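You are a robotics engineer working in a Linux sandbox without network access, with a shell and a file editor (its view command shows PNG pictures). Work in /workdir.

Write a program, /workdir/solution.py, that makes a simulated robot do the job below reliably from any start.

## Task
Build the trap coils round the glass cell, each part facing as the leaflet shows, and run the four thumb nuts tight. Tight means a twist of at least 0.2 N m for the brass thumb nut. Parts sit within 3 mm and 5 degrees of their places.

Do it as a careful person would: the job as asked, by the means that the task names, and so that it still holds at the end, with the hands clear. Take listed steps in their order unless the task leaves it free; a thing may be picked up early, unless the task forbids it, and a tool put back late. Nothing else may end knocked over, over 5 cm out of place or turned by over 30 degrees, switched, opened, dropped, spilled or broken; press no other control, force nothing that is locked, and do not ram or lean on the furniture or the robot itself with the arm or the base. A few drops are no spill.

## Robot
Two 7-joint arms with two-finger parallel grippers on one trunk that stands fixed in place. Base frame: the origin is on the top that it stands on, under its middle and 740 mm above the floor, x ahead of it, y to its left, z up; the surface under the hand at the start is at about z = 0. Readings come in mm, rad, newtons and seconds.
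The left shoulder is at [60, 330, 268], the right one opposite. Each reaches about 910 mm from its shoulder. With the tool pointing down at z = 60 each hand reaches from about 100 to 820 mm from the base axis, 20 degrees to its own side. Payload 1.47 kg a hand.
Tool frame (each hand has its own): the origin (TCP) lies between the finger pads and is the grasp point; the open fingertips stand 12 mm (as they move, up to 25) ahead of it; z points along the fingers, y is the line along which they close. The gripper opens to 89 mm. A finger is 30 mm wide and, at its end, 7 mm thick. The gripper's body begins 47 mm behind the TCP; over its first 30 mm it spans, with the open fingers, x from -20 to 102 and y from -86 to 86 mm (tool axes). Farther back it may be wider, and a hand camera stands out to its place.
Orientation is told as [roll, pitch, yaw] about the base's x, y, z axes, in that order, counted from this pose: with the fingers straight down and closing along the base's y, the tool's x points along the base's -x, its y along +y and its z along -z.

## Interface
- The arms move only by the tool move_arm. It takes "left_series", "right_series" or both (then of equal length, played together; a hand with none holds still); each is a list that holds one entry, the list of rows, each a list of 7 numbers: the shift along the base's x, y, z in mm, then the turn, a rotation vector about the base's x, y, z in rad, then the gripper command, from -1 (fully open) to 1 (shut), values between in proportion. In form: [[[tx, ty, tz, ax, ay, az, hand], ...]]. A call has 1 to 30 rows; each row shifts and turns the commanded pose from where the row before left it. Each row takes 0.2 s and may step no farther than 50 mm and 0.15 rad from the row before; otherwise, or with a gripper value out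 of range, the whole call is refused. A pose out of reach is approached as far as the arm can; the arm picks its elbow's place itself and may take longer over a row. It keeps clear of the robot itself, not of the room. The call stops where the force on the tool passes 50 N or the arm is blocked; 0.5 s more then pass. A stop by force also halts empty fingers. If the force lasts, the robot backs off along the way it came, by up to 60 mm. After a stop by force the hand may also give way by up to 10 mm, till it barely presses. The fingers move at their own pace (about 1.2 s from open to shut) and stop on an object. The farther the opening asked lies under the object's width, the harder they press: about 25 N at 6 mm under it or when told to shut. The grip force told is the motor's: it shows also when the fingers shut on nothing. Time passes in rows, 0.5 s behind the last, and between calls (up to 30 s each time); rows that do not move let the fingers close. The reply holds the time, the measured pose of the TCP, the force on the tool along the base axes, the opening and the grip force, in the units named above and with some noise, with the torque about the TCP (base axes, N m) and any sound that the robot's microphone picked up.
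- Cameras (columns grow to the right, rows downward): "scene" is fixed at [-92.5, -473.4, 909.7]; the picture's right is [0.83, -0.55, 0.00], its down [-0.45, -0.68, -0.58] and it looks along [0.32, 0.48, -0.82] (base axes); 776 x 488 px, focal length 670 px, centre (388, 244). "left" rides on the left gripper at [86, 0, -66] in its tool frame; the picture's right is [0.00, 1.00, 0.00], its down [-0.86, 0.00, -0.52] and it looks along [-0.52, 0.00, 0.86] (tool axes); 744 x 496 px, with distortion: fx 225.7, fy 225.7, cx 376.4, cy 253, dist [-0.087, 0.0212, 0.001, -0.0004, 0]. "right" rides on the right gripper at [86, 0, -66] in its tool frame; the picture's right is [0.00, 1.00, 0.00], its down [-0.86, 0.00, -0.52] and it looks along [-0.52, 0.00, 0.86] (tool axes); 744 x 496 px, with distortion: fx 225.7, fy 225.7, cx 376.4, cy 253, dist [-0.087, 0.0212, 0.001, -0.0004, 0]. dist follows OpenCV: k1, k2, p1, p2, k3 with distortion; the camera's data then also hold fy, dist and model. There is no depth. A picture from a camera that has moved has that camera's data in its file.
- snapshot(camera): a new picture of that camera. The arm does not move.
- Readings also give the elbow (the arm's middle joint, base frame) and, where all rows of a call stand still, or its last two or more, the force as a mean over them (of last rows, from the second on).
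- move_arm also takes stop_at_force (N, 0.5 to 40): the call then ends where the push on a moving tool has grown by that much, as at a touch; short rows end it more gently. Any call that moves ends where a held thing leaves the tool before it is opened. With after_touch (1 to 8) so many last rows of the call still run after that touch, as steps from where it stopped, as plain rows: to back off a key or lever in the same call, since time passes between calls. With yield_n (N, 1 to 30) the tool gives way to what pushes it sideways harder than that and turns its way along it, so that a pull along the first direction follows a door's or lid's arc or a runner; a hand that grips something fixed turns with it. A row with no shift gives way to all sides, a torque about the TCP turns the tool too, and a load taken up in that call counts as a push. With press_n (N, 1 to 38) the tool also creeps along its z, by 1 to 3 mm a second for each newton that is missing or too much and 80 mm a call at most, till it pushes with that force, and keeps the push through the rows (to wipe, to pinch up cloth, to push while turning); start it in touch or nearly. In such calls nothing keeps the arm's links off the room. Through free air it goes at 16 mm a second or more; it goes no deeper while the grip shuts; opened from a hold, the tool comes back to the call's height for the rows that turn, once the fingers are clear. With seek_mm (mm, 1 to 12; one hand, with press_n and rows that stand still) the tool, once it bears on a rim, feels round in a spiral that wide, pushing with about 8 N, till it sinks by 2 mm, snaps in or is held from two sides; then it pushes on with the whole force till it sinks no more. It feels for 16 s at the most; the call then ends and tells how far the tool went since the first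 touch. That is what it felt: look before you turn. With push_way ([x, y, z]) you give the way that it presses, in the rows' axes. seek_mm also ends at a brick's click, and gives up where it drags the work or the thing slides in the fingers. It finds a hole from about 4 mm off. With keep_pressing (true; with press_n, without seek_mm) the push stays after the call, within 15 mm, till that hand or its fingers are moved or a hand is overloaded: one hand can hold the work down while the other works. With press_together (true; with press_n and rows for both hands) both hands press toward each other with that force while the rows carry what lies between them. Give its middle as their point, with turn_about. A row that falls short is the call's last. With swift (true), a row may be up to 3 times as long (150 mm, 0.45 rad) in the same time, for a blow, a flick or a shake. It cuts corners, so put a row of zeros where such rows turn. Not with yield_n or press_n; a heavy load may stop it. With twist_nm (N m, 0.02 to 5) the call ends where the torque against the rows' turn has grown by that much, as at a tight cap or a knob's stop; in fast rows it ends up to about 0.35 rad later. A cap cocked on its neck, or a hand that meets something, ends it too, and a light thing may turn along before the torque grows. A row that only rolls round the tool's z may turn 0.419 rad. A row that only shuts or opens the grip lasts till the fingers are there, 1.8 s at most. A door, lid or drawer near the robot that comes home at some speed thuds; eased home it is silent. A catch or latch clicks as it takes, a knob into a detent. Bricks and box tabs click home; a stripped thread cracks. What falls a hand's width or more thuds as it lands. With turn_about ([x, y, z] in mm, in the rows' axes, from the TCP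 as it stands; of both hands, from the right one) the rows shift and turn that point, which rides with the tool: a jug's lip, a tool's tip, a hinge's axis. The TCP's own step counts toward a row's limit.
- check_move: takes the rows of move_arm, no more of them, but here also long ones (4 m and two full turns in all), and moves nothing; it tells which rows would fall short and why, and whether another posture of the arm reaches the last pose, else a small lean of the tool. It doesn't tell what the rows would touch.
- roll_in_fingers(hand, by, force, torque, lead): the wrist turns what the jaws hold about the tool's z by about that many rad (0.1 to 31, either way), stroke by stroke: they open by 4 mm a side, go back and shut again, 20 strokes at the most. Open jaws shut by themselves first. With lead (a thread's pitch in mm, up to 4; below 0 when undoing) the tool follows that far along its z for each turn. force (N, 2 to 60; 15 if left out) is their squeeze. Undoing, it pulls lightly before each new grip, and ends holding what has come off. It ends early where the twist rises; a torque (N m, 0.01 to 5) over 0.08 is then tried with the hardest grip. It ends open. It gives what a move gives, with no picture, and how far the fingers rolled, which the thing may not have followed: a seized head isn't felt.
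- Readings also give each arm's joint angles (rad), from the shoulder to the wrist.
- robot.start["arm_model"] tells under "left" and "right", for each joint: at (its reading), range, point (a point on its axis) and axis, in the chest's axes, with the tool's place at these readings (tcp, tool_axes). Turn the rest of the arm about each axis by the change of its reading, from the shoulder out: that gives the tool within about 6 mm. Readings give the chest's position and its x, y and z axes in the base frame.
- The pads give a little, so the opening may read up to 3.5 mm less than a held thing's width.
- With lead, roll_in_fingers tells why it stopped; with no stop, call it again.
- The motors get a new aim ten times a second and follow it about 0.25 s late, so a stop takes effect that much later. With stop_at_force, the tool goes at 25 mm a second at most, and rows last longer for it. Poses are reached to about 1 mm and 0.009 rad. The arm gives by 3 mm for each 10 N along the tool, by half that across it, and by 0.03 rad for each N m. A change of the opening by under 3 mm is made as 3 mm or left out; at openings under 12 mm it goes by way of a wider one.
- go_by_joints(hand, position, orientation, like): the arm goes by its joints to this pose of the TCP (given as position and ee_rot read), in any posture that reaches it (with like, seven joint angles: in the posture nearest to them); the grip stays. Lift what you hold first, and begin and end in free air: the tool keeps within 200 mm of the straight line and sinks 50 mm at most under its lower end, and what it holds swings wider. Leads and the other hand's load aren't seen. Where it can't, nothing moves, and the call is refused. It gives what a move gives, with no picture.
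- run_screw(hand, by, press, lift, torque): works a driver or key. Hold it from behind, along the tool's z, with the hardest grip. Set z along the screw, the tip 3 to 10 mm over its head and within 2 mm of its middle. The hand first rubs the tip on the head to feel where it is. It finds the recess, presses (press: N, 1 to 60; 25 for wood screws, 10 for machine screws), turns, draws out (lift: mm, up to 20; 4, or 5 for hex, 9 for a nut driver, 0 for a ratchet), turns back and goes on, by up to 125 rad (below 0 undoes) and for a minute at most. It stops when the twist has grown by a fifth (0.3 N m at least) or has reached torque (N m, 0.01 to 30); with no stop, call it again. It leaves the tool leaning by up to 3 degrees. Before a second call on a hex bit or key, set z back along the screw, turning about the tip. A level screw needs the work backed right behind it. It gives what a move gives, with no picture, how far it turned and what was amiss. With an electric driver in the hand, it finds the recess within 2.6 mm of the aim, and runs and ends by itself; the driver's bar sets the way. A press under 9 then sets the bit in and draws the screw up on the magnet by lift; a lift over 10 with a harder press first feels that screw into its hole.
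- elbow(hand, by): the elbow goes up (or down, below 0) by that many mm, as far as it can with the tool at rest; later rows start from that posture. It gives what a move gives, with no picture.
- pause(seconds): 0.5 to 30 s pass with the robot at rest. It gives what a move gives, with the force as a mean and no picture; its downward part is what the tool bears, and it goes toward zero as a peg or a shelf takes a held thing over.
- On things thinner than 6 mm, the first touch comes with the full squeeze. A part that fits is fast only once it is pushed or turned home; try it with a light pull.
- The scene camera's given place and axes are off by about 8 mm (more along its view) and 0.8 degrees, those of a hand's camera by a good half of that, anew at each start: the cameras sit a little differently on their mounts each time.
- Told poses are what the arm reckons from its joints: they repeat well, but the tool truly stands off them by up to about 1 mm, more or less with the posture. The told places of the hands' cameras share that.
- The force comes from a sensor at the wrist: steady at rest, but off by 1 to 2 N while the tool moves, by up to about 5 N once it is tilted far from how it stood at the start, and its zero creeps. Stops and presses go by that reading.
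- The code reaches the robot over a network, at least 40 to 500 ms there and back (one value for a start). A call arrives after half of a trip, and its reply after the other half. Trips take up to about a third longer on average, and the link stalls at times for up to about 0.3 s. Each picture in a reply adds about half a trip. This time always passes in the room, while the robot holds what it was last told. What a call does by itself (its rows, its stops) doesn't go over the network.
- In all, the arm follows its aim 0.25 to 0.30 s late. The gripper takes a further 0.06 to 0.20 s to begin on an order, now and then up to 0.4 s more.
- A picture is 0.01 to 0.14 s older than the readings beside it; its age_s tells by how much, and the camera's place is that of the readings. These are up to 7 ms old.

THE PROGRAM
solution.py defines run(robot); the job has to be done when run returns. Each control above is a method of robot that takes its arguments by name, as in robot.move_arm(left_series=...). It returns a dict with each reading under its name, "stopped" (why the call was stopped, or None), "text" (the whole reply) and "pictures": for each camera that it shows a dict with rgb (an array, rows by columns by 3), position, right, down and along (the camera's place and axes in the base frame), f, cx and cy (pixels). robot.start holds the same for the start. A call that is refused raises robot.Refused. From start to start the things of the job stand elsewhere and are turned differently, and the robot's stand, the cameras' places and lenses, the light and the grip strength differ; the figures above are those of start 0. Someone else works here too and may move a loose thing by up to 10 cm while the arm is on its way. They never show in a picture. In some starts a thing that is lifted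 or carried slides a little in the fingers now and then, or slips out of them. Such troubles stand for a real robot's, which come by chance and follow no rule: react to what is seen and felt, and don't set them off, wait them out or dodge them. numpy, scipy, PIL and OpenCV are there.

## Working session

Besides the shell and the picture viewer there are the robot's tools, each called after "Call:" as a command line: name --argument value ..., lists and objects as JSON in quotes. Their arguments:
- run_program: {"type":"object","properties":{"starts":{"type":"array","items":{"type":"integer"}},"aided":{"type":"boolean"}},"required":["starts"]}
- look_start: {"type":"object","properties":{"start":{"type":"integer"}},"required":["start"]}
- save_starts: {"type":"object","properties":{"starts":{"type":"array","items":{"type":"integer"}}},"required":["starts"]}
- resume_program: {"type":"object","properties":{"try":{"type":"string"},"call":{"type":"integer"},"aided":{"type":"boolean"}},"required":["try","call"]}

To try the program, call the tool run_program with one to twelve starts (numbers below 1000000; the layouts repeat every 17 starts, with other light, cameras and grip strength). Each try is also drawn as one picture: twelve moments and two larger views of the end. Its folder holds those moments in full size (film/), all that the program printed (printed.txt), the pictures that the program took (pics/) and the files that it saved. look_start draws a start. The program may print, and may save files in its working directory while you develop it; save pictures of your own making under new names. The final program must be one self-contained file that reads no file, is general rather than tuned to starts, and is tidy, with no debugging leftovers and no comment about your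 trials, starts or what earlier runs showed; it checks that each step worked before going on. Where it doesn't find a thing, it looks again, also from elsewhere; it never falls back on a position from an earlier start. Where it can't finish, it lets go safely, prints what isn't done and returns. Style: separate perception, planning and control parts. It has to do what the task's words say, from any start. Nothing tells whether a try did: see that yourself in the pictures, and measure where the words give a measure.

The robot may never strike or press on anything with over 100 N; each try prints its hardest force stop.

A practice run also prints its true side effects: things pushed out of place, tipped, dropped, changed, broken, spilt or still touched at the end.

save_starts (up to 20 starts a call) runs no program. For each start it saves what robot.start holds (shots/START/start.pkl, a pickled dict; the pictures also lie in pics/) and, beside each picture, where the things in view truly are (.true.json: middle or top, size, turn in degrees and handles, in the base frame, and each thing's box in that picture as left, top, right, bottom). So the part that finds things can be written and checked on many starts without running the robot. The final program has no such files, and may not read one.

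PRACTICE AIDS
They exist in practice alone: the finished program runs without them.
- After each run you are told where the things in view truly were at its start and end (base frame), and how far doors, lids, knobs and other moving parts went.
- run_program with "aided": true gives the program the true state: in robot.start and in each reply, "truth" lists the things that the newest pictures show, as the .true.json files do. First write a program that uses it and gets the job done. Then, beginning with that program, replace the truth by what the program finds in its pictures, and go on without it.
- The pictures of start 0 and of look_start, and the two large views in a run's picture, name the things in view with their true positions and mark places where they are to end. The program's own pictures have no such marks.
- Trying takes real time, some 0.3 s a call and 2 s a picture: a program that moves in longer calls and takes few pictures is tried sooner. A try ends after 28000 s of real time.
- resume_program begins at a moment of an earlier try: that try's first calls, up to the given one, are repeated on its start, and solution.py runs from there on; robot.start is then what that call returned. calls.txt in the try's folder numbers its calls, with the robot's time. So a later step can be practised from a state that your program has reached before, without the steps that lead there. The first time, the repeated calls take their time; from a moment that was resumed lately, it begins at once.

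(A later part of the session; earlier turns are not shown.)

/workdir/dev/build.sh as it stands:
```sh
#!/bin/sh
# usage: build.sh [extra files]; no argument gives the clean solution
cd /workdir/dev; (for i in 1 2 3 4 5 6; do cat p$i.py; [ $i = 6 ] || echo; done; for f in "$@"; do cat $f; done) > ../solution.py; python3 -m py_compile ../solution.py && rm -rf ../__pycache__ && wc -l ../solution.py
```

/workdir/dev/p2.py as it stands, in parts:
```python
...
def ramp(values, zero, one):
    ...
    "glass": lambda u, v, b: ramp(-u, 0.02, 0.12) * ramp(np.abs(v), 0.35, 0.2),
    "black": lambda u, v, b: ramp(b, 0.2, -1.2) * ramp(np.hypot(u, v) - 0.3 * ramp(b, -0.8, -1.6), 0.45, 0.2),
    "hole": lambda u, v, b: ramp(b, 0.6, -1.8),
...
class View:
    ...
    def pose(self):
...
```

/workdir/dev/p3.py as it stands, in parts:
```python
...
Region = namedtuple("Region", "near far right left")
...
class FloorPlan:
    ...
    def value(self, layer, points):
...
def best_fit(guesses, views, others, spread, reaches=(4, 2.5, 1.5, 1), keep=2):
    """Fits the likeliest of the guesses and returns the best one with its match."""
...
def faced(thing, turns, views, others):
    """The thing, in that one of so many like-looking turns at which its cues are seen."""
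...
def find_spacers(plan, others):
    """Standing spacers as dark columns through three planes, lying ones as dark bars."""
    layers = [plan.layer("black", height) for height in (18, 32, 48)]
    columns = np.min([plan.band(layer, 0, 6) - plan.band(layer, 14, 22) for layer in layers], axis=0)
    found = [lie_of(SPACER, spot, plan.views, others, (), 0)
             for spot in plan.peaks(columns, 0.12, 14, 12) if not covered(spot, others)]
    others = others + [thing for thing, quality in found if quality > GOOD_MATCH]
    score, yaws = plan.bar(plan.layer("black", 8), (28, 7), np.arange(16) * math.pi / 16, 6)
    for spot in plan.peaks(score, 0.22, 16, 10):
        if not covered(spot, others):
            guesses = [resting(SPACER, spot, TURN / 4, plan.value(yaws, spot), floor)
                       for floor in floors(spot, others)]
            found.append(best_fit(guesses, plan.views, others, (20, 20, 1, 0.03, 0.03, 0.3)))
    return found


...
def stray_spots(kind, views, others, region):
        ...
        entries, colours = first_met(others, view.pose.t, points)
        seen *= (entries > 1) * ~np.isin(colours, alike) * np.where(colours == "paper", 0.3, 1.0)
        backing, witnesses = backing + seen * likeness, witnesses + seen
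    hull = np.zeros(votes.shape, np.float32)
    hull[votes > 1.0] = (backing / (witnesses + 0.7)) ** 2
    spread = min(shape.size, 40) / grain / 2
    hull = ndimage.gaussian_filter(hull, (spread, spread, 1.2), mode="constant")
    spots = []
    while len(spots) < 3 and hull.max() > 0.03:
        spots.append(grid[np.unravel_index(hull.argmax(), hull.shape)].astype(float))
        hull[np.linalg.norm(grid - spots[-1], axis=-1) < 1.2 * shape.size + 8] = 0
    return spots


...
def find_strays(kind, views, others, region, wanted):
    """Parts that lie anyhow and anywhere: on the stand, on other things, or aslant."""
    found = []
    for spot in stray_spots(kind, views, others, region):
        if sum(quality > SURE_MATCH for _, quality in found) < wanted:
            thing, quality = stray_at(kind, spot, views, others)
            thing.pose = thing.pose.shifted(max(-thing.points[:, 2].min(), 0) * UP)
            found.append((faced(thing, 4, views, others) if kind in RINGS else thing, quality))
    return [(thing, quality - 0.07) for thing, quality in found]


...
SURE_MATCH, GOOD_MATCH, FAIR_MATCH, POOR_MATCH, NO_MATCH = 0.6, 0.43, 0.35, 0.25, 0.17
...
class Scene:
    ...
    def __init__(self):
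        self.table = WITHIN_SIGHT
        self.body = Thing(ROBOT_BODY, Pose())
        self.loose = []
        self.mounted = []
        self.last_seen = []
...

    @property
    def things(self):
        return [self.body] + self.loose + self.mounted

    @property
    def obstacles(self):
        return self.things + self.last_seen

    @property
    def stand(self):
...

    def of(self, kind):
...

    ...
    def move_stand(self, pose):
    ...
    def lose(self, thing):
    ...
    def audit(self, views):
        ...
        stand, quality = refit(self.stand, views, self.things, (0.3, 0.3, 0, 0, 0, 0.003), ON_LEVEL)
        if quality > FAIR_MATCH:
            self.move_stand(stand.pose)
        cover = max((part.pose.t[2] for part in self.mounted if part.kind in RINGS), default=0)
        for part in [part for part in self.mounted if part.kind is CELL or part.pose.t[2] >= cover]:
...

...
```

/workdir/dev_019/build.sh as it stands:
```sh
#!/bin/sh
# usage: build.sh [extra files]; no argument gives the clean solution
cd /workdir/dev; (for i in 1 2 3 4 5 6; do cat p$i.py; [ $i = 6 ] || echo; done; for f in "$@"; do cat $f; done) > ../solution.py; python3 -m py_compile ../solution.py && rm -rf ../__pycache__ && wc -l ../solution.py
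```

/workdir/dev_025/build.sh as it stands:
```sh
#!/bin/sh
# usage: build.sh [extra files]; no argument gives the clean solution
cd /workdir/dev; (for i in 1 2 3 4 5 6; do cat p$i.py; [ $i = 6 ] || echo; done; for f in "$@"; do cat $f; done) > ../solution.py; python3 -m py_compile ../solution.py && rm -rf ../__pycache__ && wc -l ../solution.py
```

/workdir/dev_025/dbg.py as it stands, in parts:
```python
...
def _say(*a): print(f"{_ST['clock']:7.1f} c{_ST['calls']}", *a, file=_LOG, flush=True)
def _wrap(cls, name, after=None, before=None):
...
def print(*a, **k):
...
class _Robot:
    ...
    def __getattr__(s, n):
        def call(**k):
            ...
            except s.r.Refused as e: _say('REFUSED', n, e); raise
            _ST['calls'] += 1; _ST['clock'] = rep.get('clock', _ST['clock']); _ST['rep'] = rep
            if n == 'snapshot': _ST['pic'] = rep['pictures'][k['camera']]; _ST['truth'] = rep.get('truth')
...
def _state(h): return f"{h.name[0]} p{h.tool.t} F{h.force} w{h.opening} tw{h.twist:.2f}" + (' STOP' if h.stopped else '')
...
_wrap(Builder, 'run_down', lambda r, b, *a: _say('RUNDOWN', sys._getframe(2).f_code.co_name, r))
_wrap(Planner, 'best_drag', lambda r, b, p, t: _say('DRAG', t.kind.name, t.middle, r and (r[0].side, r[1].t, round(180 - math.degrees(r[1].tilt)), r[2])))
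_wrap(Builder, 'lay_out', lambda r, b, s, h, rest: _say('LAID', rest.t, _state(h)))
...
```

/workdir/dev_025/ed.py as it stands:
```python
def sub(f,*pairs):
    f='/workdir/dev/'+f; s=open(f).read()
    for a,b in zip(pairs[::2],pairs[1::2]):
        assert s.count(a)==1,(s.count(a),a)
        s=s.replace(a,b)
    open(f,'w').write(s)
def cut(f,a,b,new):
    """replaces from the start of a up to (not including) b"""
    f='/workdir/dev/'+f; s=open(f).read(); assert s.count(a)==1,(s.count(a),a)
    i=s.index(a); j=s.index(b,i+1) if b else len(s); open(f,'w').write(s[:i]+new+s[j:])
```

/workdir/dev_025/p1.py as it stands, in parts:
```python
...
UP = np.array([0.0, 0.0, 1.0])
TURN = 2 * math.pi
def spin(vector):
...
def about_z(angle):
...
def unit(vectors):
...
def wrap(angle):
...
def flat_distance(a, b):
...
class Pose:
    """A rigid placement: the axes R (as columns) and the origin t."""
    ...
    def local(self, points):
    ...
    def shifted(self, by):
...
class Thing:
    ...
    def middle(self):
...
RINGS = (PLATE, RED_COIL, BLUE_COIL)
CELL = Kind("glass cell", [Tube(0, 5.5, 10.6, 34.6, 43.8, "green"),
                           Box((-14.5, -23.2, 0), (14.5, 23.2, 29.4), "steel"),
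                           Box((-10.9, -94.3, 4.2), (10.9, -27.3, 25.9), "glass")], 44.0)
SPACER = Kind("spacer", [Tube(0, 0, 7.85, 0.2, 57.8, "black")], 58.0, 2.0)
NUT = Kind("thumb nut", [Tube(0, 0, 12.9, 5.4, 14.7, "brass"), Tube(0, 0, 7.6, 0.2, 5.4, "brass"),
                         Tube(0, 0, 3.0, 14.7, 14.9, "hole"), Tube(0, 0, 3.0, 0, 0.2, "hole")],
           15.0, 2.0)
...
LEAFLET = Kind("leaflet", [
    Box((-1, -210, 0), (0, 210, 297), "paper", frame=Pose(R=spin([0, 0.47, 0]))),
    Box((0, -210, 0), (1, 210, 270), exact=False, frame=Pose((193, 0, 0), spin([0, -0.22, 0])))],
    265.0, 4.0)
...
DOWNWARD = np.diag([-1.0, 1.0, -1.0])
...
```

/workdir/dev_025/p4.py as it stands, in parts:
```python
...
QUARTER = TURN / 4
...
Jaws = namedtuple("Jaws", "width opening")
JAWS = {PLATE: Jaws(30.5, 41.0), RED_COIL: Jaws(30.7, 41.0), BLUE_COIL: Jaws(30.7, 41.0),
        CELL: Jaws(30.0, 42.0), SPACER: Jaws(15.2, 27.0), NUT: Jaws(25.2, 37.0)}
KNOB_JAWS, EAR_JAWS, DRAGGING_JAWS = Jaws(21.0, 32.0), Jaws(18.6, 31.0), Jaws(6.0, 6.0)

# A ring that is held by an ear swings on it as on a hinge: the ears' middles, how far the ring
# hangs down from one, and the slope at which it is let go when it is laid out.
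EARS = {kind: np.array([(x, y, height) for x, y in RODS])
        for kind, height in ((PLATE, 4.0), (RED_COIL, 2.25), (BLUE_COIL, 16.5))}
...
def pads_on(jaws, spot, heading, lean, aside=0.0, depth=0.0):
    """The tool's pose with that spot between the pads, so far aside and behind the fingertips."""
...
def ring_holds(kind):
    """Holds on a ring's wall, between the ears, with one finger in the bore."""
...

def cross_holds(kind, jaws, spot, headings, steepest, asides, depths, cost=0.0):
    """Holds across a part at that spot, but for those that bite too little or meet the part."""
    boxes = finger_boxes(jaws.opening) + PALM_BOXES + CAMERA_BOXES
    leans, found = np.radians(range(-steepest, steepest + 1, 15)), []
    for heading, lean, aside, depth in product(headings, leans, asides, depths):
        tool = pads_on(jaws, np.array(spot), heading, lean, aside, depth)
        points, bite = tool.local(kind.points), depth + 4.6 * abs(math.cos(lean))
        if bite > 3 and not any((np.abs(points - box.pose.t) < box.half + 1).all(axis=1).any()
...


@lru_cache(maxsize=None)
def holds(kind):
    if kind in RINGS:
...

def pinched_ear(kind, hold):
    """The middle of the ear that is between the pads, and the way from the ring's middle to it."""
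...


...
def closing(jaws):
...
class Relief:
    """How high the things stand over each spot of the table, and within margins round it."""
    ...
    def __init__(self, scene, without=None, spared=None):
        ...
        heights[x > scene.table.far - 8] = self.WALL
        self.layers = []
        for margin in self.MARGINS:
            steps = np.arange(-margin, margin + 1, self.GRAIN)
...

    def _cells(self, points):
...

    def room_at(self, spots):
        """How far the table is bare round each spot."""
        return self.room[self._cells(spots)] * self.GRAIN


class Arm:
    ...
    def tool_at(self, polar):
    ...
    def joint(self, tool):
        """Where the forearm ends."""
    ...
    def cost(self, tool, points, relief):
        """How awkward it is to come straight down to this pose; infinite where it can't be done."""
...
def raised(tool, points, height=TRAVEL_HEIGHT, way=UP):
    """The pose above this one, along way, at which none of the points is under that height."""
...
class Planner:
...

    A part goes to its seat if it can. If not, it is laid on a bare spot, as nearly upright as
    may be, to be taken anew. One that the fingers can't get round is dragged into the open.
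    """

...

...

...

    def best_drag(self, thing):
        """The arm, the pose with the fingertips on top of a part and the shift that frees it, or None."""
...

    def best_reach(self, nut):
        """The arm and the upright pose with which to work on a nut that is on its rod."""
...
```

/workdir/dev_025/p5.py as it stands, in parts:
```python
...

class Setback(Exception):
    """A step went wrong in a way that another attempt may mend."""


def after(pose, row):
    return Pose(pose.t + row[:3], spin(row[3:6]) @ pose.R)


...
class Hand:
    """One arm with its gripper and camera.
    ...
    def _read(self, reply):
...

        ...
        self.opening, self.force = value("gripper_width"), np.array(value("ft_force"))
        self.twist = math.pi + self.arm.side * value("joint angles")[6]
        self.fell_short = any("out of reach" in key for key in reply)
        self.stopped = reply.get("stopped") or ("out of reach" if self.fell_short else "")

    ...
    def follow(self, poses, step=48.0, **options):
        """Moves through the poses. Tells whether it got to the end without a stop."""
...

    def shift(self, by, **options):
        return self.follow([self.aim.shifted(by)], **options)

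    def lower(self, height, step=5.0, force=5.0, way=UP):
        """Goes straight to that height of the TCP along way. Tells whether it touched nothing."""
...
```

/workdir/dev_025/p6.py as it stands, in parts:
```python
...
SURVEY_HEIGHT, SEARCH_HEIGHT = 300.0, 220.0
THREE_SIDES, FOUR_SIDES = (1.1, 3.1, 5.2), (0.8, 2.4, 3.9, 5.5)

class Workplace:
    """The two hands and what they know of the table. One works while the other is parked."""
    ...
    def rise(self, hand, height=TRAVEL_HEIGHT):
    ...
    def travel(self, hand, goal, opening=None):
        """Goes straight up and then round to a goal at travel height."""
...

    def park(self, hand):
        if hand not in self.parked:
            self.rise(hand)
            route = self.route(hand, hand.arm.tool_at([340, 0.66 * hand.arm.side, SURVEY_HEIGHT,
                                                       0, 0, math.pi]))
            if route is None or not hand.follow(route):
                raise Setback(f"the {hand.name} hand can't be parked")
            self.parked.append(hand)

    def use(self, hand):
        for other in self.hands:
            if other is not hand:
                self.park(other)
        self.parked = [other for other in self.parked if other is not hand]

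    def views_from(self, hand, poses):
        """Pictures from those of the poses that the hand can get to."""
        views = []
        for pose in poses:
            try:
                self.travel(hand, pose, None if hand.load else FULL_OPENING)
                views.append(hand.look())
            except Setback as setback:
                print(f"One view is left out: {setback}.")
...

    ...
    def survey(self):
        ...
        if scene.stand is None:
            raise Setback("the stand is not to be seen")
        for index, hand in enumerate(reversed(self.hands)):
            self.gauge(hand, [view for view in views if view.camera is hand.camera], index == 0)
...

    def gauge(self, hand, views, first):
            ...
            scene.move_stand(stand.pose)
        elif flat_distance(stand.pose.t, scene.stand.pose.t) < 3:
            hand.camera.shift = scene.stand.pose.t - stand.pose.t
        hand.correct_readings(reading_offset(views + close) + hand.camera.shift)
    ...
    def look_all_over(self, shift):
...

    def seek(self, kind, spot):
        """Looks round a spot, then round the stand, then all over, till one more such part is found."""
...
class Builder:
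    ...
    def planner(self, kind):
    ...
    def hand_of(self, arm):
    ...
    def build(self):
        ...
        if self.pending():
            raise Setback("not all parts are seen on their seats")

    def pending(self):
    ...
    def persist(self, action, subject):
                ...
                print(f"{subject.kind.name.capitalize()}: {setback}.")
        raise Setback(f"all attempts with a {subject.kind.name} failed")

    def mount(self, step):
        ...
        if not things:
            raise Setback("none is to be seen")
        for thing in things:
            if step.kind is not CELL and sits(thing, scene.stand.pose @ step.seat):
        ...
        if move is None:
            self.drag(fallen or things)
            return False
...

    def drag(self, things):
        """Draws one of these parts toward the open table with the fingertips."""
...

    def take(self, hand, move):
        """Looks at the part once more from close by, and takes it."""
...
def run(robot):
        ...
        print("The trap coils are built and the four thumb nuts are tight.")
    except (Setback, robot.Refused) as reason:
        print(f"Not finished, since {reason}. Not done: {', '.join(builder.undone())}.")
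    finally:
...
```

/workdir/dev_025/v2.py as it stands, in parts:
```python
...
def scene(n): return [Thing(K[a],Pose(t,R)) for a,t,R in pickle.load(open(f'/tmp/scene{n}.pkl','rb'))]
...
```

```bash
cd /workdir && cat > /tmp/e.py <<'E'
exec(open('/workdir/dev/ed.py').read())
sub('p2.py','''"black": lambda u, v, b: ramp(b, 0.2, -1.2) * ramp(np.hypot(u, v) - 0.3 * ramp(b, -0.8, -1.6), 0.45, 0.2),''',
'''"black": lambda u, v, b: (ramp(b, 0.2, -1.2)
                              * ramp(np.hypot(u, v) - 0.3 * ramp(b, -0.8, -1.6), 0.45, 0.2)),''')
sub('p3.py','''    """Standing spacers as dark columns through three planes, lying ones as dark bars."""
''','''    """Standing spacers as dark columns through three planes, lying ones as dark bars.

    A faint bar may be a shadow, and counts for less.
    """
''',
'''            found.append(best_fit(guesses, plan.views, others, (20, 20, 1, 0.03, 0.03, 0.3)))
''','''            spacer, quality = best_fit(guesses, plan.views, others, (20, 20, 1, 0.03, 0.03, 0.3))
            found.append((spacer, quality - 0.25 * ramp(plan.value(score, spot), 0.52, 0.35)))
''',
'''            found.append((faced(thing, 4, views, others) if kind in RINGS else thing, quality))
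    return [(thing, quality - 0.07) for thing, quality in found]
''','''            if not pictured(thing, others):
                found.append((faced(thing, 4, views, others) if kind in RINGS else thing, quality))
    return [(thing, quality - 0.07) for thing, quality in found]


def pictured(thing, others):
    """Whether a find lies in the leaflet's page or behind it, and so is only a drawing."""
    spots = [(other.pose @ LEAFLET.shapes[0].pose).local(thing.middle)
             for other in others if other.kind is LEAFLET]
    return any(behind > -3 and abs(aside) < 210 for behind, aside, _ in spots)
''',
'''    while len(spots) < 3 and hull.max() > 0.03:''','''    while len(spots) < 4 and hull.max() > 0.03:''',
'''        if quality > FAIR_MATCH:
            self.move_stand(stand.pose)
''','''        if quality > FAIR_MATCH and len(views) > 2:
            self.move_stand(stand.pose)
''')
sub('p6.py','''        elif flat_distance(stand.pose.t, scene.stand.pose.t) < 3:
''','''        elif flat_distance(stand.pose.t, scene.stand.pose.t) < 8:
''')
E
python3 /tmp/e.py; cat > dev/x1.py <<'E'

def run(robot):
    np.set_printoptions(precision=2, suppress=True, linewidth=200)
    print([ (j['range']) for j in robot.start['arm_model']['left']['joints']] if 'joints' in robot.start['arm_model']['left'] else robot.start['arm_model']['left'].keys())
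    place = Workplace(robot); place.scene.table = Region(-100, 700, -600, 600)
    rng = np.random.default_rng(int(robot.start['left_position'][0]))
    last = {}
    rd = Hand._read
    def _rd(s, reply): rd(s, reply); s.q = np.array(reply[s.name + '_joint angles']); s.el = np.array(reply[s.name + '_elbow']); s.why = [v[:70] for k, v in reply.items() if 'out of reach' in k]
    Hand._read = _rd
    for h in place.hands: place.rise(h, 290)
    relief = Relief(place.scene)
    for hand in place.hands:
        place.use(hand); place.park(hand); q0 = hand.q; print(hand.name, 'park', q0, hand.el)
        for k in range(12):
            for m in range(3):
                while True:
                    tool = pads_on(JAWS[NUT], np.array([rng.uniform(200, 380), hand.arm.side * rng.uniform(-150, 400), 290.0]), rng.uniform(0, TURN), rng.choice([0, .5, -.5, 1, -1]))
                    if hand.arm.cost(tool, closing(JAWS[NUT]), relief) < 4: break
                try: place.travel(hand, tool)
                except Setback as e: print('   ', e, hand.why, tool.t, round(math.pi - tool.tilt, 1))
            try: place.park(hand)
            except Setback as e: print('   ', e, hand.why)
            print(hand.name, k, hand.q, hand.el)
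            if np.abs(hand.q - q0).max() > 0.8:
                rep = robot.go_by_joints(hand=hand.name, position=hand.arm.tool_at([340, 0.66 * hand.arm.side, 300, 0, 0, math.pi]).t.tolist(), orientation=[0, 0, wrap(0.66 * hand.arm.side + math.pi)], like=q0.tolist())
                hand._read(rep); hand.aim = hand.tool; print('   rejoint', hand.q, hand.tool.t, hand.stopped, rep['clock'])
                if hand not in place.parked: place.parked.append(hand)
E
sh dev/build.sh x1.py
```

```text
2355 ../solution.py
```

Call:
run_program --starts '[1,2]' --aided true

```text
start 1: the program ran to its end; ended at 525 s after 123 calls; force stops 0; side effects: none; picture: runs/026_start1/film.png
truly, at the start (base frame, mm): coil stand middle [341.0, 198.0, 57.0], turned -87.0 degrees; copper cooling plate middle [223.0, 419.0, 4.0], turned -129.0 degrees; red coil middle [272.0, 20.0, 10.0], turned -75.0 degrees; glass vacuum cell middle [365.0, 555.0, 22.0], turned -5.0 degrees; blue coil middle [415.0, 11.0, 10.0], turned -90.0 degrees; copper cooling plate middle [386.0, 361.0, 4.0], turned -74.0 degrees; black spacer middle [223.0, -110.0, 29.0], turned -95.0 degrees; black spacer middle [624.0, -117.0, 29.0], turned 55.0 degrees; black spacer middle [140.0, 137.0, 29.0], turned 70.0 degrees; black spacer middle [464.0, 164.0, 29.0], turned 2.0 degrees; brass thumb nut middle [359.0, -118.0, 16.0], turned -56.0 degrees; brass thumb nut middle [173.0, -172.0, 8.0], turned 135.0 degrees; brass thumb nut middle [542.0, -15.0, 8.0], turned 99.0 degrees; coil leaflet middle [606.0, 232.0, 133.0], turned -92.0 degrees; peg board middle [340.0, -145.0, 12.0], turned -90.0 degrees
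truly, at the end (base frame, mm): coil stand middle [341.0, 198.0, 57.0], turned -87.0 degrees; copper cooling plate middle [223.0, 419.0, 4.0], turned -129.0 degrees; red coil middle [272.0, 20.0, 10.0], turned -75.0 degrees; glass vacuum cell middle [365.0, 555.0, 22.0], turned -5.0 degrees; blue coil middle [415.0, 11.0, 10.0], turned -90.0 degrees; copper cooling plate middle [386.0, 361.0, 4.0], turned -74.0 degrees; black spacer middle [624.0, -117.0, 29.0], turned 55.0 degrees; black spacer middle [140.0, 137.0, 29.0], turned 70.0 degrees; black spacer middle [464.0, 164.0, 29.0], turned 2.0 degrees; brass thumb nut middle [359.0, -118.0, 16.0], turned -56.0 degrees; brass thumb nut middle [173.0, -172.0, 8.0], turned 135.0 degrees; brass thumb nut middle [92.0, -225.0, 8.0], turned 19.0 degrees; brass thumb nut middle [542.0, -15.0, 8.0], turned 99.0 degrees; splitter cube middle [239.0, -732.0, 45.0], turned -90.0 degrees; mirror mount middle [171.0, -732.0, 49.0], turned -90.0 degrees; orange photodiode middle [87.0, -732.0, 56.0], turned -90.0 degrees
dict_keys(['at', 'range', 'point', 'axis', 'slides', 'tcp', 'tool_axes'])
left park [-0.84 -0.48  0.15  2.29  0.07  1.33 -0.07] [  6.2 257.8 551.9]
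left 0 [-0.59 -0.47 -0.06  2.29 -0.03  1.33  0.02] [-14.2 284.  552.8]
left 1 [ 0.05 -0.58 -0.56  2.27 -0.29  1.38  0.28] [-61.9 364.  538.1]
   rejoint [-0.81 -0.48  0.12  2.29  0.05  1.33 -0.06] [328.9 538.6 299.8]  58.3
left 2 [-0.34 -0.49 -0.26  2.28 -0.12  1.34  0.12] [-32.1 312.  550.8]
left 3 [-0.32 -0.49 -0.28  2.28 -0.13  1.34  0.13] [-33.9 314.1 550. ]
left 4 [-0.99 -0.49  0.26  2.28  0.13  1.34 -0.13] [ 20.  244.  549.9]
left 5 [-1.02 -0.5   0.28  2.28  0.14  1.35 -0.14] [ 22.1 240.1 549.1]
left 6 [-0.99 -0.49  0.26  2.28  0.13  1.35 -0.14] [ 20.  243.9 550.2]
left 7 [-0.29 -0.5  -0.3   2.28 -0.14  1.35  0.14] [-36.9 317.  549.2]
left 8 [-0.23 -0.51 -0.35  2.28 -0.17  1.35  0.16] [-40.9 324.9 548. ]
left 9 [ 0.32 -0.7  -0.73  2.26 -0.44  1.45  0.44] [-79.  412.9 518. ]
   rejoint [-0.81 -0.48  0.12  2.28  0.06  1.33 -0.06] [328.5 538.7 300.1]  216.8
left 10 [-1.07 -0.51  0.33  2.28  0.16  1.35 -0.16] [ 28.  234.9 547.8]
left 11 [-1.63 -0.69  0.72  2.26  0.44  1.45 -0.43] [103.1 177.  520.1]
right park [-0.43 -0.48 -0.19  2.28 -0.09  1.34  0.08] [ -26.9 -301.1  551.3]
right 0 [-0.21 -0.52 -0.36  2.29 -0.18  1.35  0.17] [ -44.  -326.9  547. ]
right 1 [-1.25 -0.54  0.46  2.28  0.24  1.37 -0.23] [  47.  -219.1  544. ]
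   rejoint [-0.43 -0.49 -0.19  2.29 -0.09  1.34  0.09] [ 328.2 -538.7  300. ]  318.9
right 2 [-0.79 -0.48  0.1   2.29  0.05  1.33 -0.05] [   0.9 -263.   551.9]
right 3 [-0.52 -0.48 -0.11  2.29 -0.05  1.33  0.05] [ -19.1 -291.   552. ]
right 4 [-0.69 -0.47  0.03  2.28  0.01  1.33 -0.01] [  -5.  -274.   552.8]
right 5 [-0.32 -0.5  -0.27  2.29 -0.13  1.34  0.13] [ -35.2 -314.1  550. ]
right 6 [-1.03 -0.5   0.29  2.29  0.14  1.34 -0.15] [  23.  -238.9  548.9]
right 7 [-0.01 -0.56 -0.51  2.28 -0.27  1.37  0.26] [ -57.1 -355.1  541. ]
right 8 [-0.24 -0.51 -0.34  2.28 -0.16  1.35  0.16] [ -40.2 -324.2  548. ]
right 9 [-0.35 -0.49 -0.25  2.28 -0.12  1.34  0.11] [ -32.1 -309.1  549.9]
right 10 [-0.64 -0.48 -0.01  2.29 -0.01  1.33 -0.  ] [ -11.  -278.1  552.1]
right 11 [-0.88 -0.48  0.18  2.28  0.08  1.34 -0.08] [   9.9 -255.   552.1]

start 2: the program ran to its end; ended at 580 s after 128 calls; force stops 0; side effects: none; picture: runs/026_start2/film.png
truly, at the start (base frame, mm): coil stand middle [298.0, 18.0, 57.0], turned -85.0 degrees; copper cooling plate middle [241.0, 238.0, 4.0], turned -69.0 degrees; red coil middle [100.0, -133.0, 10.0], turned -40.0 degrees; glass vacuum cell middle [358.0, 368.0, 22.0], turned -165.0 degrees; blue coil middle [288.0, -156.0, 10.0], turned 117.0 degrees; copper cooling plate middle [387.0, 177.0, 4.0], turned -83.0 degrees; black spacer middle [218.0, -307.0, 37.0], turned -38.0 degrees; black spacer middle [274.0, -423.0, 7.0], turned 173.0 degrees; black spacer middle [256.0, -427.0, 29.0], turned 40.0 degrees; black spacer middle [275.0, -300.0, 37.0], turned -129.0 degrees; brass thumb nut middle [602.0, -390.0, 8.0], turned -51.0 degrees; brass thumb nut middle [396.0, -244.0, 8.0], turned 141.0 degrees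; brass thumb nut middle [430.0, -481.0, 8.0], turned 179.0 degrees; brass thumb nut middle [496.0, -240.0, 8.0], turned 120.0 degrees; coil leaflet middle [577.0, 42.0, 133.0], turned -88.0 degrees; peg board middle [247.0, -325.0, 12.0], turned -100.0 degrees
truly, at the end (base frame, mm): coil stand middle [298.0, 18.0, 57.0], turned -85.0 degrees; copper cooling plate middle [241.0, 238.0, 4.0], turned -69.0 degrees; red coil middle [100.0, -133.0, 10.0], turned -40.0 degrees; glass vacuum cell middle [358.0, 368.0, 22.0], turned -165.0 degrees; blue coil middle [288.0, -156.0, 10.0], turned 117.0 degrees; copper cooling plate middle [387.0, 177.0, 4.0], turned -83.0 degrees; black spacer middle [218.0, -307.0, 37.0], turned -38.0 degrees; black spacer middle [274.0, -423.0, 7.0], turned 173.0 degrees; black spacer middle [256.0, -427.0, 29.0], turned 40.0 degrees; black spacer middle [275.0, -300.0, 37.0], turned -129.0 degrees; brass thumb nut middle [602.0, -390.0, 8.0], turned -51.0 degrees; brass thumb nut middle [396.0, -244.0, 8.0], turned 141.0 degrees; brass thumb nut middle [430.0, -481.0, 8.0], turned 179.0 degrees; brass thumb nut middle [496.0, -240.0, 8.0], turned 120.0 degrees; peg board middle [247.0, -325.0, 12.0], turned -100.0 degrees
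dict_keys(['at', 'range', 'point', 'axis', 'slides', 'tcp', 'tool_axes'])
left park [-0.41 -0.49 -0.2   2.28 -0.09  1.34  0.09] [-28.1 303.2 550.9]
left 0 [-0.67 -0.47  0.01  2.28  0.    1.33 -0.01] [ -7.9 276.  553.1]
left 1 [-1.74 -0.75  0.78  2.25  0.5   1.49 -0.5 ] [126.1 166.  508.1]
   rejoint [-0.41 -0.48 -0.2   2.29 -0.09  1.33  0.09] [328.8 538.5 299.4]  60.6
left 2 [-0.46 -0.48 -0.16  2.28 -0.08  1.34  0.08] [-24.1 298.3 551.9]
left 3 [-0.93 -0.5   0.22  2.29  0.11  1.33 -0.1 ] [ 13.  247.2 550.1]
left 4 [-0.43 -0.49 -0.19  2.29 -0.09  1.34  0.09] [-26.8 301.1 550.8]
left 5 [-0.47 -0.48 -0.15  2.28 -0.07  1.34  0.07] [-23.9 297.2 552.1]
left 6 [-1.28 -0.56  0.48  2.28  0.25  1.37 -0.25] [ 50.1 213.2 541.8]
   rejoint [-0.41 -0.49 -0.2   2.28 -0.1   1.34  0.09] [328.4 538.3 300.1]  176.1
left 7 [ 0.01 -0.57 -0.53  2.28 -0.28  1.38  0.27] [-59.  357.8 540.1]
left 8 [-1.74 -0.75  0.78  2.25  0.5   1.49 -0.5 ] [125.2 167.  509.1]
   rejoint [-0.41 -0.48 -0.2   2.28 -0.09  1.34  0.1 ] [328.8 539.  300. ]  233.6
left 9 [-0.12 -0.53 -0.42  2.28 -0.21  1.36  0.21] [-47.9 338.2 545.1]
left 10 [-0.33 -0.49 -0.26  2.28 -0.13  1.34  0.12] [-33.9 312.2 550.1]
left 11 [-0.24 -0.51 -0.33  2.28 -0.16  1.35  0.16] [-40.  322.9 548.1]
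right park [-0.68 -0.47  0.02  2.29  0.01  1.33 -0.01] [  -6.9 -274.8  553.1]
right 0 [-0.5  -0.48 -0.13  2.29 -0.06  1.33  0.06] [ -20.9 -293.   552.1]
right 1 [-0.13 -0.53 -0.42  2.28 -0.21  1.36  0.21] [ -47.8 -338.1  545.2]
right 2 [-0.23 -0.51 -0.35  2.28 -0.17  1.35  0.16] [ -40.9 -325.1  547.9]
right 3 [-0.18 -0.52 -0.38  2.28 -0.19  1.36  0.18] [ -44.1 -331.   547. ]
right 4 [-0.28 -0.5  -0.31  2.29 -0.15  1.34  0.15] [ -38.1 -317.9  548.9]
right 5 [-0.36 -0.49 -0.24  2.28 -0.12  1.34  0.12] [ -32. -309.  550.]
right 6 [-0.38 -0.49 -0.23  2.28 -0.11  1.34  0.11] [ -30.  -307.2  551. ]
right 7 [-0.3  -0.5  -0.28  2.28 -0.14  1.34  0.15] [ -36.1 -315.   550.1]
right 8 [ 0.74 -1.02 -0.89  2.22 -0.72  1.68  0.74] [ -84. -517.  450.]
   rejoint [-0.66 -0.47  0.    2.29  0.    1.33  0.  ] [ 328.5 -538.3  299.3]  513.5
right 9 [-1.09 -0.51  0.34  2.28  0.17  1.34 -0.17] [  29.1 -233.   547.8]
right 10 [-0.3  -0.49 -0.29  2.27 -0.13  1.35  0.13] [ -34.9 -317.   550. ]
right 11 [-0.28 -0.5  -0.31  2.28 -0.15  1.35  0.15] [ -38.  -319.3  549. ]
```

```bash
cd /workdir && python3 - <<'E'
s=open('dev/x1.py').read()
s=s[:s.index("        for k in range(12):")]+'''        for k in range(14):
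            while True:
                tool = pads_on(JAWS[NUT], np.array([rng.uniform(200, 380), hand.arm.side * rng.uniform(-150, 400), 290.0]), rng.uniform(0, TURN), rng.choice([0, 0, .5, -.5, 1, -1]))
                if hand.arm.cost(tool, closing(JAWS[NUT]), relief) < 4: break
            try: place.travel(hand, tool)
            except Setback as e: print('   ', e, hand.why, tool.t, round(math.pi - tool.tilt, 1))
            if abs(hand.q[2]) > 0.35:
                q, el, t0 = hand.q, hand.el, hand.tool
                try:
                    rep = robot.elbow(hand=hand.name, by=200)
                except robot.Refused as e:
                    print('refused', e); continue
                hand._read(rep); print('lean', round(math.pi - tool.tilt, 1), q, el[2], '->', hand.q, hand.el[2], 'moved', np.linalg.norm(hand.tool.t - t0.t).round(1), hand.stopped, {k: v for k, v in rep.items() if 'elbow' in k and not k.endswith('_elbow')})
    print(robot.start['arm_model']['left']['range'])
'''
s=s.replace("    print([ (j","    0 and print([ (j")
open('dev/x1.py','w').write(s)
E
sh dev/build.sh x1.py
```

```text
2355 ../solution.py
```

Call:
run_program --starts '[2]' --aided true

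```text
start 2: the program ran to its end; ended at 198 s after 51 calls; force stops 0; side effects: none; picture: runs/027_start2/film.png
truly, at the start (base frame, mm): coil stand middle [298.0, 18.0, 57.0], turned -85.0 degrees; copper cooling plate middle [241.0, 238.0, 4.0], turned -69.0 degrees; red coil middle [100.0, -133.0, 10.0], turned -40.0 degrees; glass vacuum cell middle [358.0, 368.0, 22.0], turned -165.0 degrees; blue coil middle [288.0, -156.0, 10.0], turned 117.0 degrees; copper cooling plate middle [387.0, 177.0, 4.0], turned -83.0 degrees; black spacer middle [218.0, -307.0, 37.0], turned -38.0 degrees; black spacer middle [274.0, -423.0, 7.0], turned 173.0 degrees; black spacer middle [256.0, -427.0, 29.0], turned 40.0 degrees; black spacer middle [275.0, -300.0, 37.0], turned -129.0 degrees; brass thumb nut middle [602.0, -390.0, 8.0], turned -51.0 degrees; brass thumb nut middle [396.0, -244.0, 8.0], turned 141.0 degrees; brass thumb nut middle [430.0, -481.0, 8.0], turned 179.0 degrees; brass thumb nut middle [496.0, -240.0, 8.0], turned 120.0 degrees; coil leaflet middle [577.0, 42.0, 133.0], turned -88.0 degrees; peg board middle [247.0, -325.0, 12.0], turned -100.0 degrees
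truly, at the end (base frame, mm): coil stand middle [298.0, 18.0, 57.0], turned -85.0 degrees; copper cooling plate middle [241.0, 238.0, 4.0], turned -69.0 degrees; red coil middle [100.0, -133.0, 10.0], turned -40.0 degrees; glass vacuum cell middle [358.0, 368.0, 22.0], turned -165.0 degrees; blue coil middle [288.0, -156.0, 10.0], turned 117.0 degrees; copper cooling plate middle [387.0, 177.0, 4.0], turned -83.0 degrees; black spacer middle [218.0, -307.0, 37.0], turned -38.0 degrees; black spacer middle [274.0, -423.0, 7.0], turned 173.0 degrees; black spacer middle [256.0, -427.0, 29.0], turned 40.0 degrees; black spacer middle [275.0, -300.0, 37.0], turned -129.0 degrees; brass thumb nut middle [602.0, -390.0, 8.0], turned -51.0 degrees; brass thumb nut middle [396.0, -244.0, 8.0], turned 141.0 degrees; brass thumb nut middle [430.0, -481.0, 8.0], turned 179.0 degrees; brass thumb nut middle [496.0, -240.0, 8.0], turned 120.0 degrees; peg board middle [247.0, -325.0, 12.0], turned -100.0 degrees
left park [-0.41 -0.48 -0.2   2.29 -0.09  1.34  0.09] [-28.1 303.2 550.9]
lean 0.5 [ 0.27  0.15  0.43  1.61 -0.04  1.89  0.07] 549.8 -> [ 0.27  0.15  0.43  1.61 -0.03  1.89  0.07] 549.8 moved 0.4 out of reach {}
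lean 1.0 [-0.25 -1.33  0.85  2.84 -0.07  0.98  1.18] 371.1 -> [ 0.55 -0.87  0.24  2.77 -0.84  1.36  1.84] 497.0 moved 0.3 out of reach {}
lean 1.0 [ 0.26 -0.42 -0.67  2.35  0.46  1.84 -2.32] 552.0 -> [ 0.09 -0.38 -0.52  2.34  0.49  1.88 -2.38] 556.8 moved 0.4 out of reach {}
lean 1.0 [-1.06  0.14  1.38  2.    0.67  1.73  0.89] 556.9 -> [-1.06  0.13  1.38  2.    0.67  1.73  0.89] 556.9 moved 0.4 out of reach {}
lean 1.0 [ 0.45  0.93  1.28  1.16 -0.42  2.53  0.54] 431.9 -> [ 0.86  0.58  0.44  1.22 -0.19  2.39  0.06] 487.0 moved 1.4 out of reach {}
lean 1.0 [ 0.56  0.69  0.87  1.23 -0.9   2.38  2.68] 472.0 -> [ 0.76  0.58  0.52  1.26 -0.76  2.26  2.58] 487.0 moved 0.5 out of reach {}
lean 1.0 [ 1.46 -0.94 -0.55  2.84  0.58  0.53 -1.3 ] 476.2 -> [ 1.   -0.79 -0.17  2.78  1.03  0.79 -1.62] 510.8 moved 0.4 out of reach {}
right park [-0.69 -0.47  0.02  2.29  0.01  1.33 -0.01] [  -6.9 -273.9  553.1]
lean 0.5 [-0.52 -0.92  0.81  2.27  1.04  1.87  1.06] 473.9 -> [ 0.5  -0.52  0.21  2.35  0.62  1.34  1.45] 547.1 moved 0.8 out of reach {}
lean 1.0 [ 1.05 -0.12 -0.89  2.07  0.33  2.06 -2.68] 563.1 -> [ 1.05 -0.12 -0.89  2.07  0.33  2.06 -2.67] 563.1 moved 0.5 out of reach {}
lean 0.0 [ 2.19 -0.67 -0.88  2.12 -0.5   1.5  -1.7 ] 518.1 -> [ 1.66 -0.44 -0.55  2.15 -0.23  1.38 -1.96] 552.0 moved 0.6 out of reach {}
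lean 0.5 [ 0.86 -1.32 -0.48  2.68 -0.9   1.48 -2.1 ] 387.0 -> [ 0.25 -1.12 -0.21  2.74 -0.48  1.11 -2.49] 441.9 moved 0.6 out of reach {}
[[-3.05433, 3.05433], [-2.02458, 2.05949], [-3.05433, 3.05433], [-0.05236, 3.15905], [-3.05433, 3.05433], [-1.65806, 3.10669], [-3.05433, 3.05433]]
```

```bash
cd /workdir && grep -c "pictured" dev/p3.py && grep -n "< 8:" dev/p6.py && cat > /tmp/e.py <<'E'
exec(open('/workdir/dev/ed.py').read())
# posture
sub('p5.py','''        self.twist = math.pi + self.arm.side * value("joint angles")[6]
''','''        self.twist = math.pi + self.arm.side * value("joint angles")[6]
        self.elbow = np.array(value("elbow"))
''','''    @property
    def hold(self):
''','''    @property
    def splayed(self):
        """Whether the elbow has wandered far to one side, where the joints soon meet their ends."""
        ahead = unit((self.arm.joint(self.tool) - self.arm.shoulder) * [1, 1, 0])
        return abs(np.cross(ahead, self.elbow - self.arm.shoulder)[2]) > 110

    @property
    def hold(self):
''','''    def shift(self, by, **options):
''','''    def go_by_joints(self, pose, like):
        turn = Rotation.from_matrix(pose.R @ DOWNWARD).as_euler("xyz")
        self._read(self.robot.go_by_joints(hand=self.name, position=(pose.t - self.offset).tolist(),
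                                           orientation=turn.tolist(), like=like))
        self.aim = self.tool

    def shift(self, by, **options):
''','''class Setback(Exception):
    """A step went wrong in a way that another attempt may mend."""
''','''class Setback(Exception):
    """A step went wrong in a way that another attempt may mend."""


class Impasse(Exception):
    """The job can't go on."""
''')
cut('p6.py','    def park(self, hand):','    def views_from(','''    def park(self, hand):
        """Takes a hand aside, and brings its arm back into an easy posture if it has left that."""
        if hand in self.parked:
            return
        self.rise(hand)
        aside = hand.arm.tool_at([340, PARKED_BEARING * hand.arm.side, SURVEY_HEIGHT, 0, 0, math.pi])
        route = self.route(hand, aside)
        if route is None or not (hand.follow(route) or hand.fell_short):
            raise Setback(f"the {hand.name} hand can't be parked")
        if hand.fell_short or hand.splayed:
            self.rise(hand, SURVEY_HEIGHT - 12)
            hand.go_by_joints(aside, PARKED_JOINTS)
        self.parked.append(hand)

    def use(self, hand):
        for other in self.hands:
            if other is not hand:
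                self.park(other)
        if hand.splayed and hand.load is None:
            self.park(hand)
        self.parked = [other for other in self.parked if other is not hand]

''')
sub('p6.py','''THREE_SIDES, FOUR_SIDES =''','''PARKED_BEARING = 0.66
PARKED_JOINTS = [-PARKED_BEARING, -0.47, 0.0, 2.29, 0.0, 1.33, 0.0]
THREE_SIDES, FOUR_SIDES =''')
# searching
cut('p6.py','    def seek(self, kind, spot):','\n\n# =====','''    def seek(self, lost):
        """Looks where a part last was, then round the stand, then all over, till it is found."""
        for hand in self.hands:
            self.rise(hand, SEARCH_HEIGHT - 30)
        missing = self.scene.missing(lost.kind)
        for look, where in ((self.look_round, lost.middle), (self.look_round, self.scene.stand.pose.t),
                            (self.look_all_over, 0.0), (self.look_all_over, -50.0)):
            if 0 < self.scene.missing(lost.kind) == missing:
                look(where)

    def find(self, kind):
        """The loose parts of a kind. Whatever has gone from its place is looked for first."""
        scene = self.scene
        lost = [thing for thing in scene.last_seen if thing not in scene.sought]
        long_lost = [thing for thing in scene.last_seen if thing.kind is kind and thing not in lost]
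        scene.sought += lost
        for thing in lost:
            self.seek(thing)
        for thing in long_lost:
            if not scene.of(kind):
                self.seek(thing)
        for shift in (25.0, -25.0, -75.0):
            if not scene.of(kind):
                self.look_all_over(shift)
        return scene.of(kind)
''')
sub('p6.py','''            raise Setback("none is to be seen")
''','''            raise Impasse(f"a {step.kind.name} is nowhere to be seen")
''','''        raise Setback(f"all attempts with a {subject.kind.name} failed")
''','''        raise Impasse(f"all attempts with a {subject.kind.name} failed")
''','''            raise Setback("the stand is not to be seen")
''','''            raise Impasse("the stand is not to be seen")
''','''            raise Setback("not all parts are seen on their seats")
''','''            raise Impasse("not all parts are seen on their seats")
''','''    except (Setback, robot.Refused) as reason:
''','''    except (Impasse, Setback, robot.Refused) as reason:
''')
# the cell on its side
sub('p4.py','''KNOB_JAWS, EAR_JAWS, DRAGGING_JAWS = Jaws(21.0, 32.0), Jaws(18.6, 31.0), Jaws(6.0, 6.0)
''','''KNOB_JAWS, FLANK_JAWS = Jaws(21.0, 32.0), Jaws(29.6, 42.0)
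EAR_JAWS, SWEEPING_JAWS = Jaws(18.6, 31.0), Jaws(6.0, 6.0)
''','''def cross_holds(kind, jaws, spot, headings, steepest, asides, depths, cost=0.0):
    """Holds across a part at that spot, but for those that bite too little or meet the part."""
''','''def cross_holds(kind, jaws, frame, headings, steepest, asides, depths, cost=0.0):
    """Holds across a part at a frame's origin, but for those that bite too little or meet the part."""
''','''        tool = pads_on(jaws, np.array(spot), heading, lean, aside, depth)
''','''        tool = frame @ pads_on(jaws, np.zeros(3), heading, lean, aside, depth)
''')
cut('p4.py','@lru_cache(maxsize=None)\ndef holds(kind):','def pinched_ear','''def ear_holds(kind):
    found = []
    for ear in EARS[kind]:
        outward = Pose(ear, about_z(math.atan2(ear[1], ear[0])))
        found += cross_holds(kind, EAR_JAWS, outward, (0, math.pi), 180, (0, 8, -8), (6, 2.8, 1.1), 8.0)
    return found


def cell_holds():
    """Holds on the cell's block and knob, and from either flank for when it lies on the other."""
    across = (QUARTER, -QUARTER)
    found = cross_holds(CELL, JAWS[CELL], Pose((0, 0, 19)), across, 60, (0,), (9, 7, 5))
    found += cross_holds(CELL, KNOB_JAWS, CELL.shapes[0].pose, np.arange(12) * TURN / 12, 90,
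                         ASIDES, (5, 2.3), 4.0)
    for side in (1, -1):
        flank = Pose((4.5 * side, -22, 14.7), spin([0, side * QUARTER, 0]))
        found += cross_holds(CELL, FLANK_JAWS, flank, across, 30, (0,), (9, 5), 4.0)
    return found


@lru_cache(maxsize=None)
def holds(kind):
    if kind in RINGS:
        return ring_holds(kind) + ear_holds(kind)
    if kind is CELL:
        return cell_holds()
    height, steepest = (45, 90) if kind is SPACER else (10.3, 180)
    return cross_holds(kind, JAWS[kind], Pose(height * UP), (0,), steepest, ASIDES,
                       (7, 5.5, 4, 2.5, 0.8))


''')
sub('p4.py','''# A ring that is held by an ear swings''','''# How far a small part may lie to one side of the pads' middle.
ASIDES = (0, 4, -4, 7.5, -7.5, 11.5, -11.5)

# A ring that is held by an ear swings''','''One that the fingers can't get round is dragged into the open.''','''One that the fingers can't get round is swept into the open.''')
cut('p4.py','    def best_drag(self, thing):','    def best_reach(','''    def best_sweep(self, thing):
        """The arm, the pose with the fingertips beside a part and the shift that frees it, or None."""
        whole, relief = Relief(self.scene), Relief(self.scene, without=thing)
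        points, hand, ways = thing.points, closing(SWEEPING_JAWS), []
        for heading in np.arange(24) * TURN / 24:
            way = about_z(heading)[:, 0]
            if relief.overlap(points + 25 * way) > relief.overlap(points):
                continue
            crowding = self.crowding(thing.middle + np.outer((90, 180), way), relief).sum()
            rear = points[np.argmin(points @ way + np.abs((points - thing.middle) @ np.cross(UP, way)))]
            low = points[np.hypot(*(points - rear).T[:2]) < 8][:, 2].min() + 2.5
            for arm, turn, lean in product(self.arms, range(4), (0, 0.5, -0.5, 1.0, -1.0)):
                start = pads_on(SWEEPING_JAWS, np.array([*rear[:2], low]), heading + turn * QUARTER,
                                lean, 15 * np.sign(lean))
                start = start.shifted(-20 * way)
                if arm.cost(start, hand, whole) < math.inf:
                    cost = max(arm.cost(start.shifted(far * way), hand, relief) for far in (0, 35, 70, 110))
                    ways.append((cost + crowding, arm, start, 110 * way))
        return min((way for way in ways if way[0] < math.inf), key=itemgetter(0), default=[0])[1:] or None

''')
sub('p4.py','''    def room_at(self, spots):
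''','''    def overlap(self, points):
        """How many of these points lie well under the tops of the things."""
        return np.count_nonzero(points[:, 2] < self.heights[self._cells(points)] - 3)

    def room_at(self, spots):
''','''        self.layers = []
''','''        self.heights, self.layers = heights, []
''')
cut('p6.py','    def drag(self, things):','    def take(','''    def sweep(self, things):
        """Pushes one of these parts toward the open table with the fingertips."""
        for thing in things:
            way = self.planner(thing.kind).best_sweep(thing)
            if way is not None:
                hand, start, shift = self.hand_of(way[0]), *way[1:]
                hand.arm.failures.append(start)
                self.place.travel(hand, raised(start, closing(SWEEPING_JAWS)), SWEEPING_JAWS.opening)
                if hand.lower(start.t[2]):
                    hand.shift(shift, step=4.0, stop_at_force=6.0)
                    hand.shift(-5 * unit(shift))
                self.scene.lose(thing)
                self.place.rise(hand)
                return
        self.scene.lose(things[0])
        raise Setback("there is no way to take it")

''')
sub('p6.py','self.drag(fallen or things)','self.sweep(fallen or things)')
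sub('dbg.py',"_wrap(Planner, 'best_drag', lambda r, b, p, t: _say('DRAG',","_wrap(Hand, 'go_by_joints', lambda r, b, h, *a: _say('ODD rejoint from', b, _state(h)), lambda h, *a: (h.tool.t, h.elbow, h.fell_short))\n_wrap(Planner, 'best_sweep', lambda r, b, p, t: _say('DRAG',",
"            _ST['calls'] += 1;","            if _ST['clock'] > _ST.get('cap', 3200): _ST['cap'] = 1e9; raise Impasse('the clock cap is reached')\n            _ST['calls'] += 1;")
E
python3 /tmp/e.py && sh dev/build.sh && cat dev/t10.py dev/t11.py; sed -n 1,37p dev/t7.py | cut -c1-220
```

```text
2
122:        elif flat_distance(stand.pose.t, scene.stand.pose.t) < 8:
2386 ../solution.py
import sys
exec(open('/workdir/dev/t7.py').read().split("if __name__")[0])
D=pickle.load(open('/workdir/dev/drops.pkl','rb')); LAY=[0,1,2,3,4,5,6,7,8,9,10,11,12,13,14,16]
def case(k,i):
    s=scene(LAY[(i+3*k)%16]); kind=STEPS[k].kind
    for st in STEPS[:k]:
        s.loose.remove(s.of(st.kind)[0]); s.mounted.append(Thing(st.kind,s.stand.pose@st.seat))
    s.loose.remove(s.of(kind)[0]); th=Thing(kind,s.stand.pose@Pose(*D[k][i]))
    if kind is PLATE and th.pose.tilt>QUARTER: th.pose=th.pose@Pose().turned([math.pi,0,0],kind.middle)
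    if kind is SPACER and th.pose.tilt>QUARTER: th.pose=th.pose@Pose().turned([math.pi,0,0],kind.middle)
    for o in list(s.loose):
        if o.kind in PARTS and flat_distance(o.middle,th.middle)<o.kind.size+kind.size-15 and th.points[:,2].min()<15: s.loose.remove(o)
    s.loose.append(th); return s,th
def threaded(s,th):
    r=[]
    for x,y in RODS:
        p=th.pose.local(s.stand.pose.apply([(x,y,z) for z in range(21,114)])); p=p[(p[:,2]>0)&(p[:,2]<th.kind.height)]
        if len(p) and np.hypot(*p.T[:2]).min()<18: r.append('B')
        elif len(p) and min(np.hypot(*(p[:,:2]-e).T).min() for e in RODS)<4: r.append('e')
    return ''.join(r)
exec(open('/workdir/dev/t10.py').read())
for k in map(int,sys.argv[1].split(',')):
    bad=[];t0=time.time();rel=0;N=int(sys.argv[2])
    for i in range(N):
        s,th=case(k,i); out=[]; arms,cur=fresh(); d=f"#{i} t{math.degrees(th.pose.tilt):.0f} S{s.stand.pose.local(th.middle)}{threaded(s,th) if th.kind in RINGS else ''}"
        ok=do_step(s,STEPS[k],arms,cur,out,[th]); rel+=sum('RELAY' in o and 'NOROUTE' not in o for o in out)
        if not ok: bad.append(d+('' if len(out)==1 else f' after {len(out)-1}: '+out[-1][:60]))
    print(k,STEPS[k].kind.name,'failed',len(bad),'of',N,'relays',rel,f'{time.time()-t0:.0f}s\n   ','; '.join(bad),flush=True)
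import sys,time,pickle,resource
exec(''.join(open(f'/workdir/dev/p{i}.py').read() for i in (1,2,3,4)))
np.set_printoptions(precision=0,suppress=True,linewidth=170)
K={k.name:k for k in (*STOCK,ROBOT_BODY)}
def scene(n):
    s=Scene(); s.loose=[Thing(K[a],Pose(t,R)) for a,t,R in pickle.load(open(f'/tmp/scene{n}.pkl','rb')) if a!='robot']; s.table=Region(*pickle.load(open(f'/tmp/table{n}.pkl','rb'))); return s
def do_step(s,step,arms,cur,out,things=None,verbose=False):
        seat=s.stand.pose@step.seat
        for att in range(25):
            t0=time.time(); P=Planner(arms,s,step.kind); m=P.best_move(things or s.of(step.kind),seat); dt=time.time()-t0
            if m is None: out.append(f'NONE {step.kind.name} {[(t.middle,round(t.pose.tilt,2)) for t in things or s.of(step.kind)]} {dt:.0f}s'); s.loose.remove((things or s.of(step.kind))[0]); s.mounted.append(Thing(step
            rel=Relief(s,m.thing); hold=borne(step.kind,m.hold,m.pick); seated=m.rest is None; end=Thing(step.kind,m.rest); hp=closing(m.hold.jaws)
            a=m.arm; pts=np.vstack([hp,hold.apply(step.kind.points)])
            r1=a.route(cur[a],3.14,raised(m.pick,hp),hp,Relief(s)); r2=a.route(raised(m.pick,pts),3.14,raised(m.put,pts),pts,rel); cur[a]=raised(m.put,pts)
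            c=[a.clearance(m.pick,hp,rel),a.clearance(m.put,hp,Relief(s,spared=seat.t) if seated else rel)]; l=[round(180-math.degrees(p.tilt)) for p in (m.pick,m.put)]
            if verbose or not seated or min(c)<4 or max(l)>15 or not r1 or not r2: out.append(f"{step.kind.name} {m.thing.middle} t{math.degrees(m.thing.pose.tilt):.0f} {'L' if a.side>0 else 'R'} w{m.hold.jaws.width} cle
            if not r1 or not r2: a.failures.append(m.pick); continue
            s.loose.remove(m.thing)
            if seated: s.mounted.append(Thing(step.kind,seat)); return True
            s.loose.append(end)
            if end.pose.tilt>.1: a.failures.append(m.put)
            if things: things=[end]
        out.append('LOOP '+step.kind.name); return False
def fresh():
    arms=[Arm(1),Arm(-1)]; return arms,{a:a.tool_at([340,.65*a.side,300,0,0,3.14]) for a in arms}
def play(s):
    arms,cur=fresh(); out=[]
    for step in STEPS: do_step(s,step,arms,cur,out)
    for nut in s.mounted[-4:]:
        nut.pose.t[2]=NUT_TIGHT
        if Planner(arms,s,NUT).best_reach(nut) is None: out.append('NO REACH')
    return out
if __name__=='__main__':
  t0=time.time(); print({k.name:len(holds(k)) for k in PARTS},time.time()-t0)
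  for n in [int(a) for a in sys.argv[1:]]:
    t0=time.time(); out=play(scene(n))
    print(n,f'{time.time()-t0:.0f}s'); [print('    ',o) for o in out]
```

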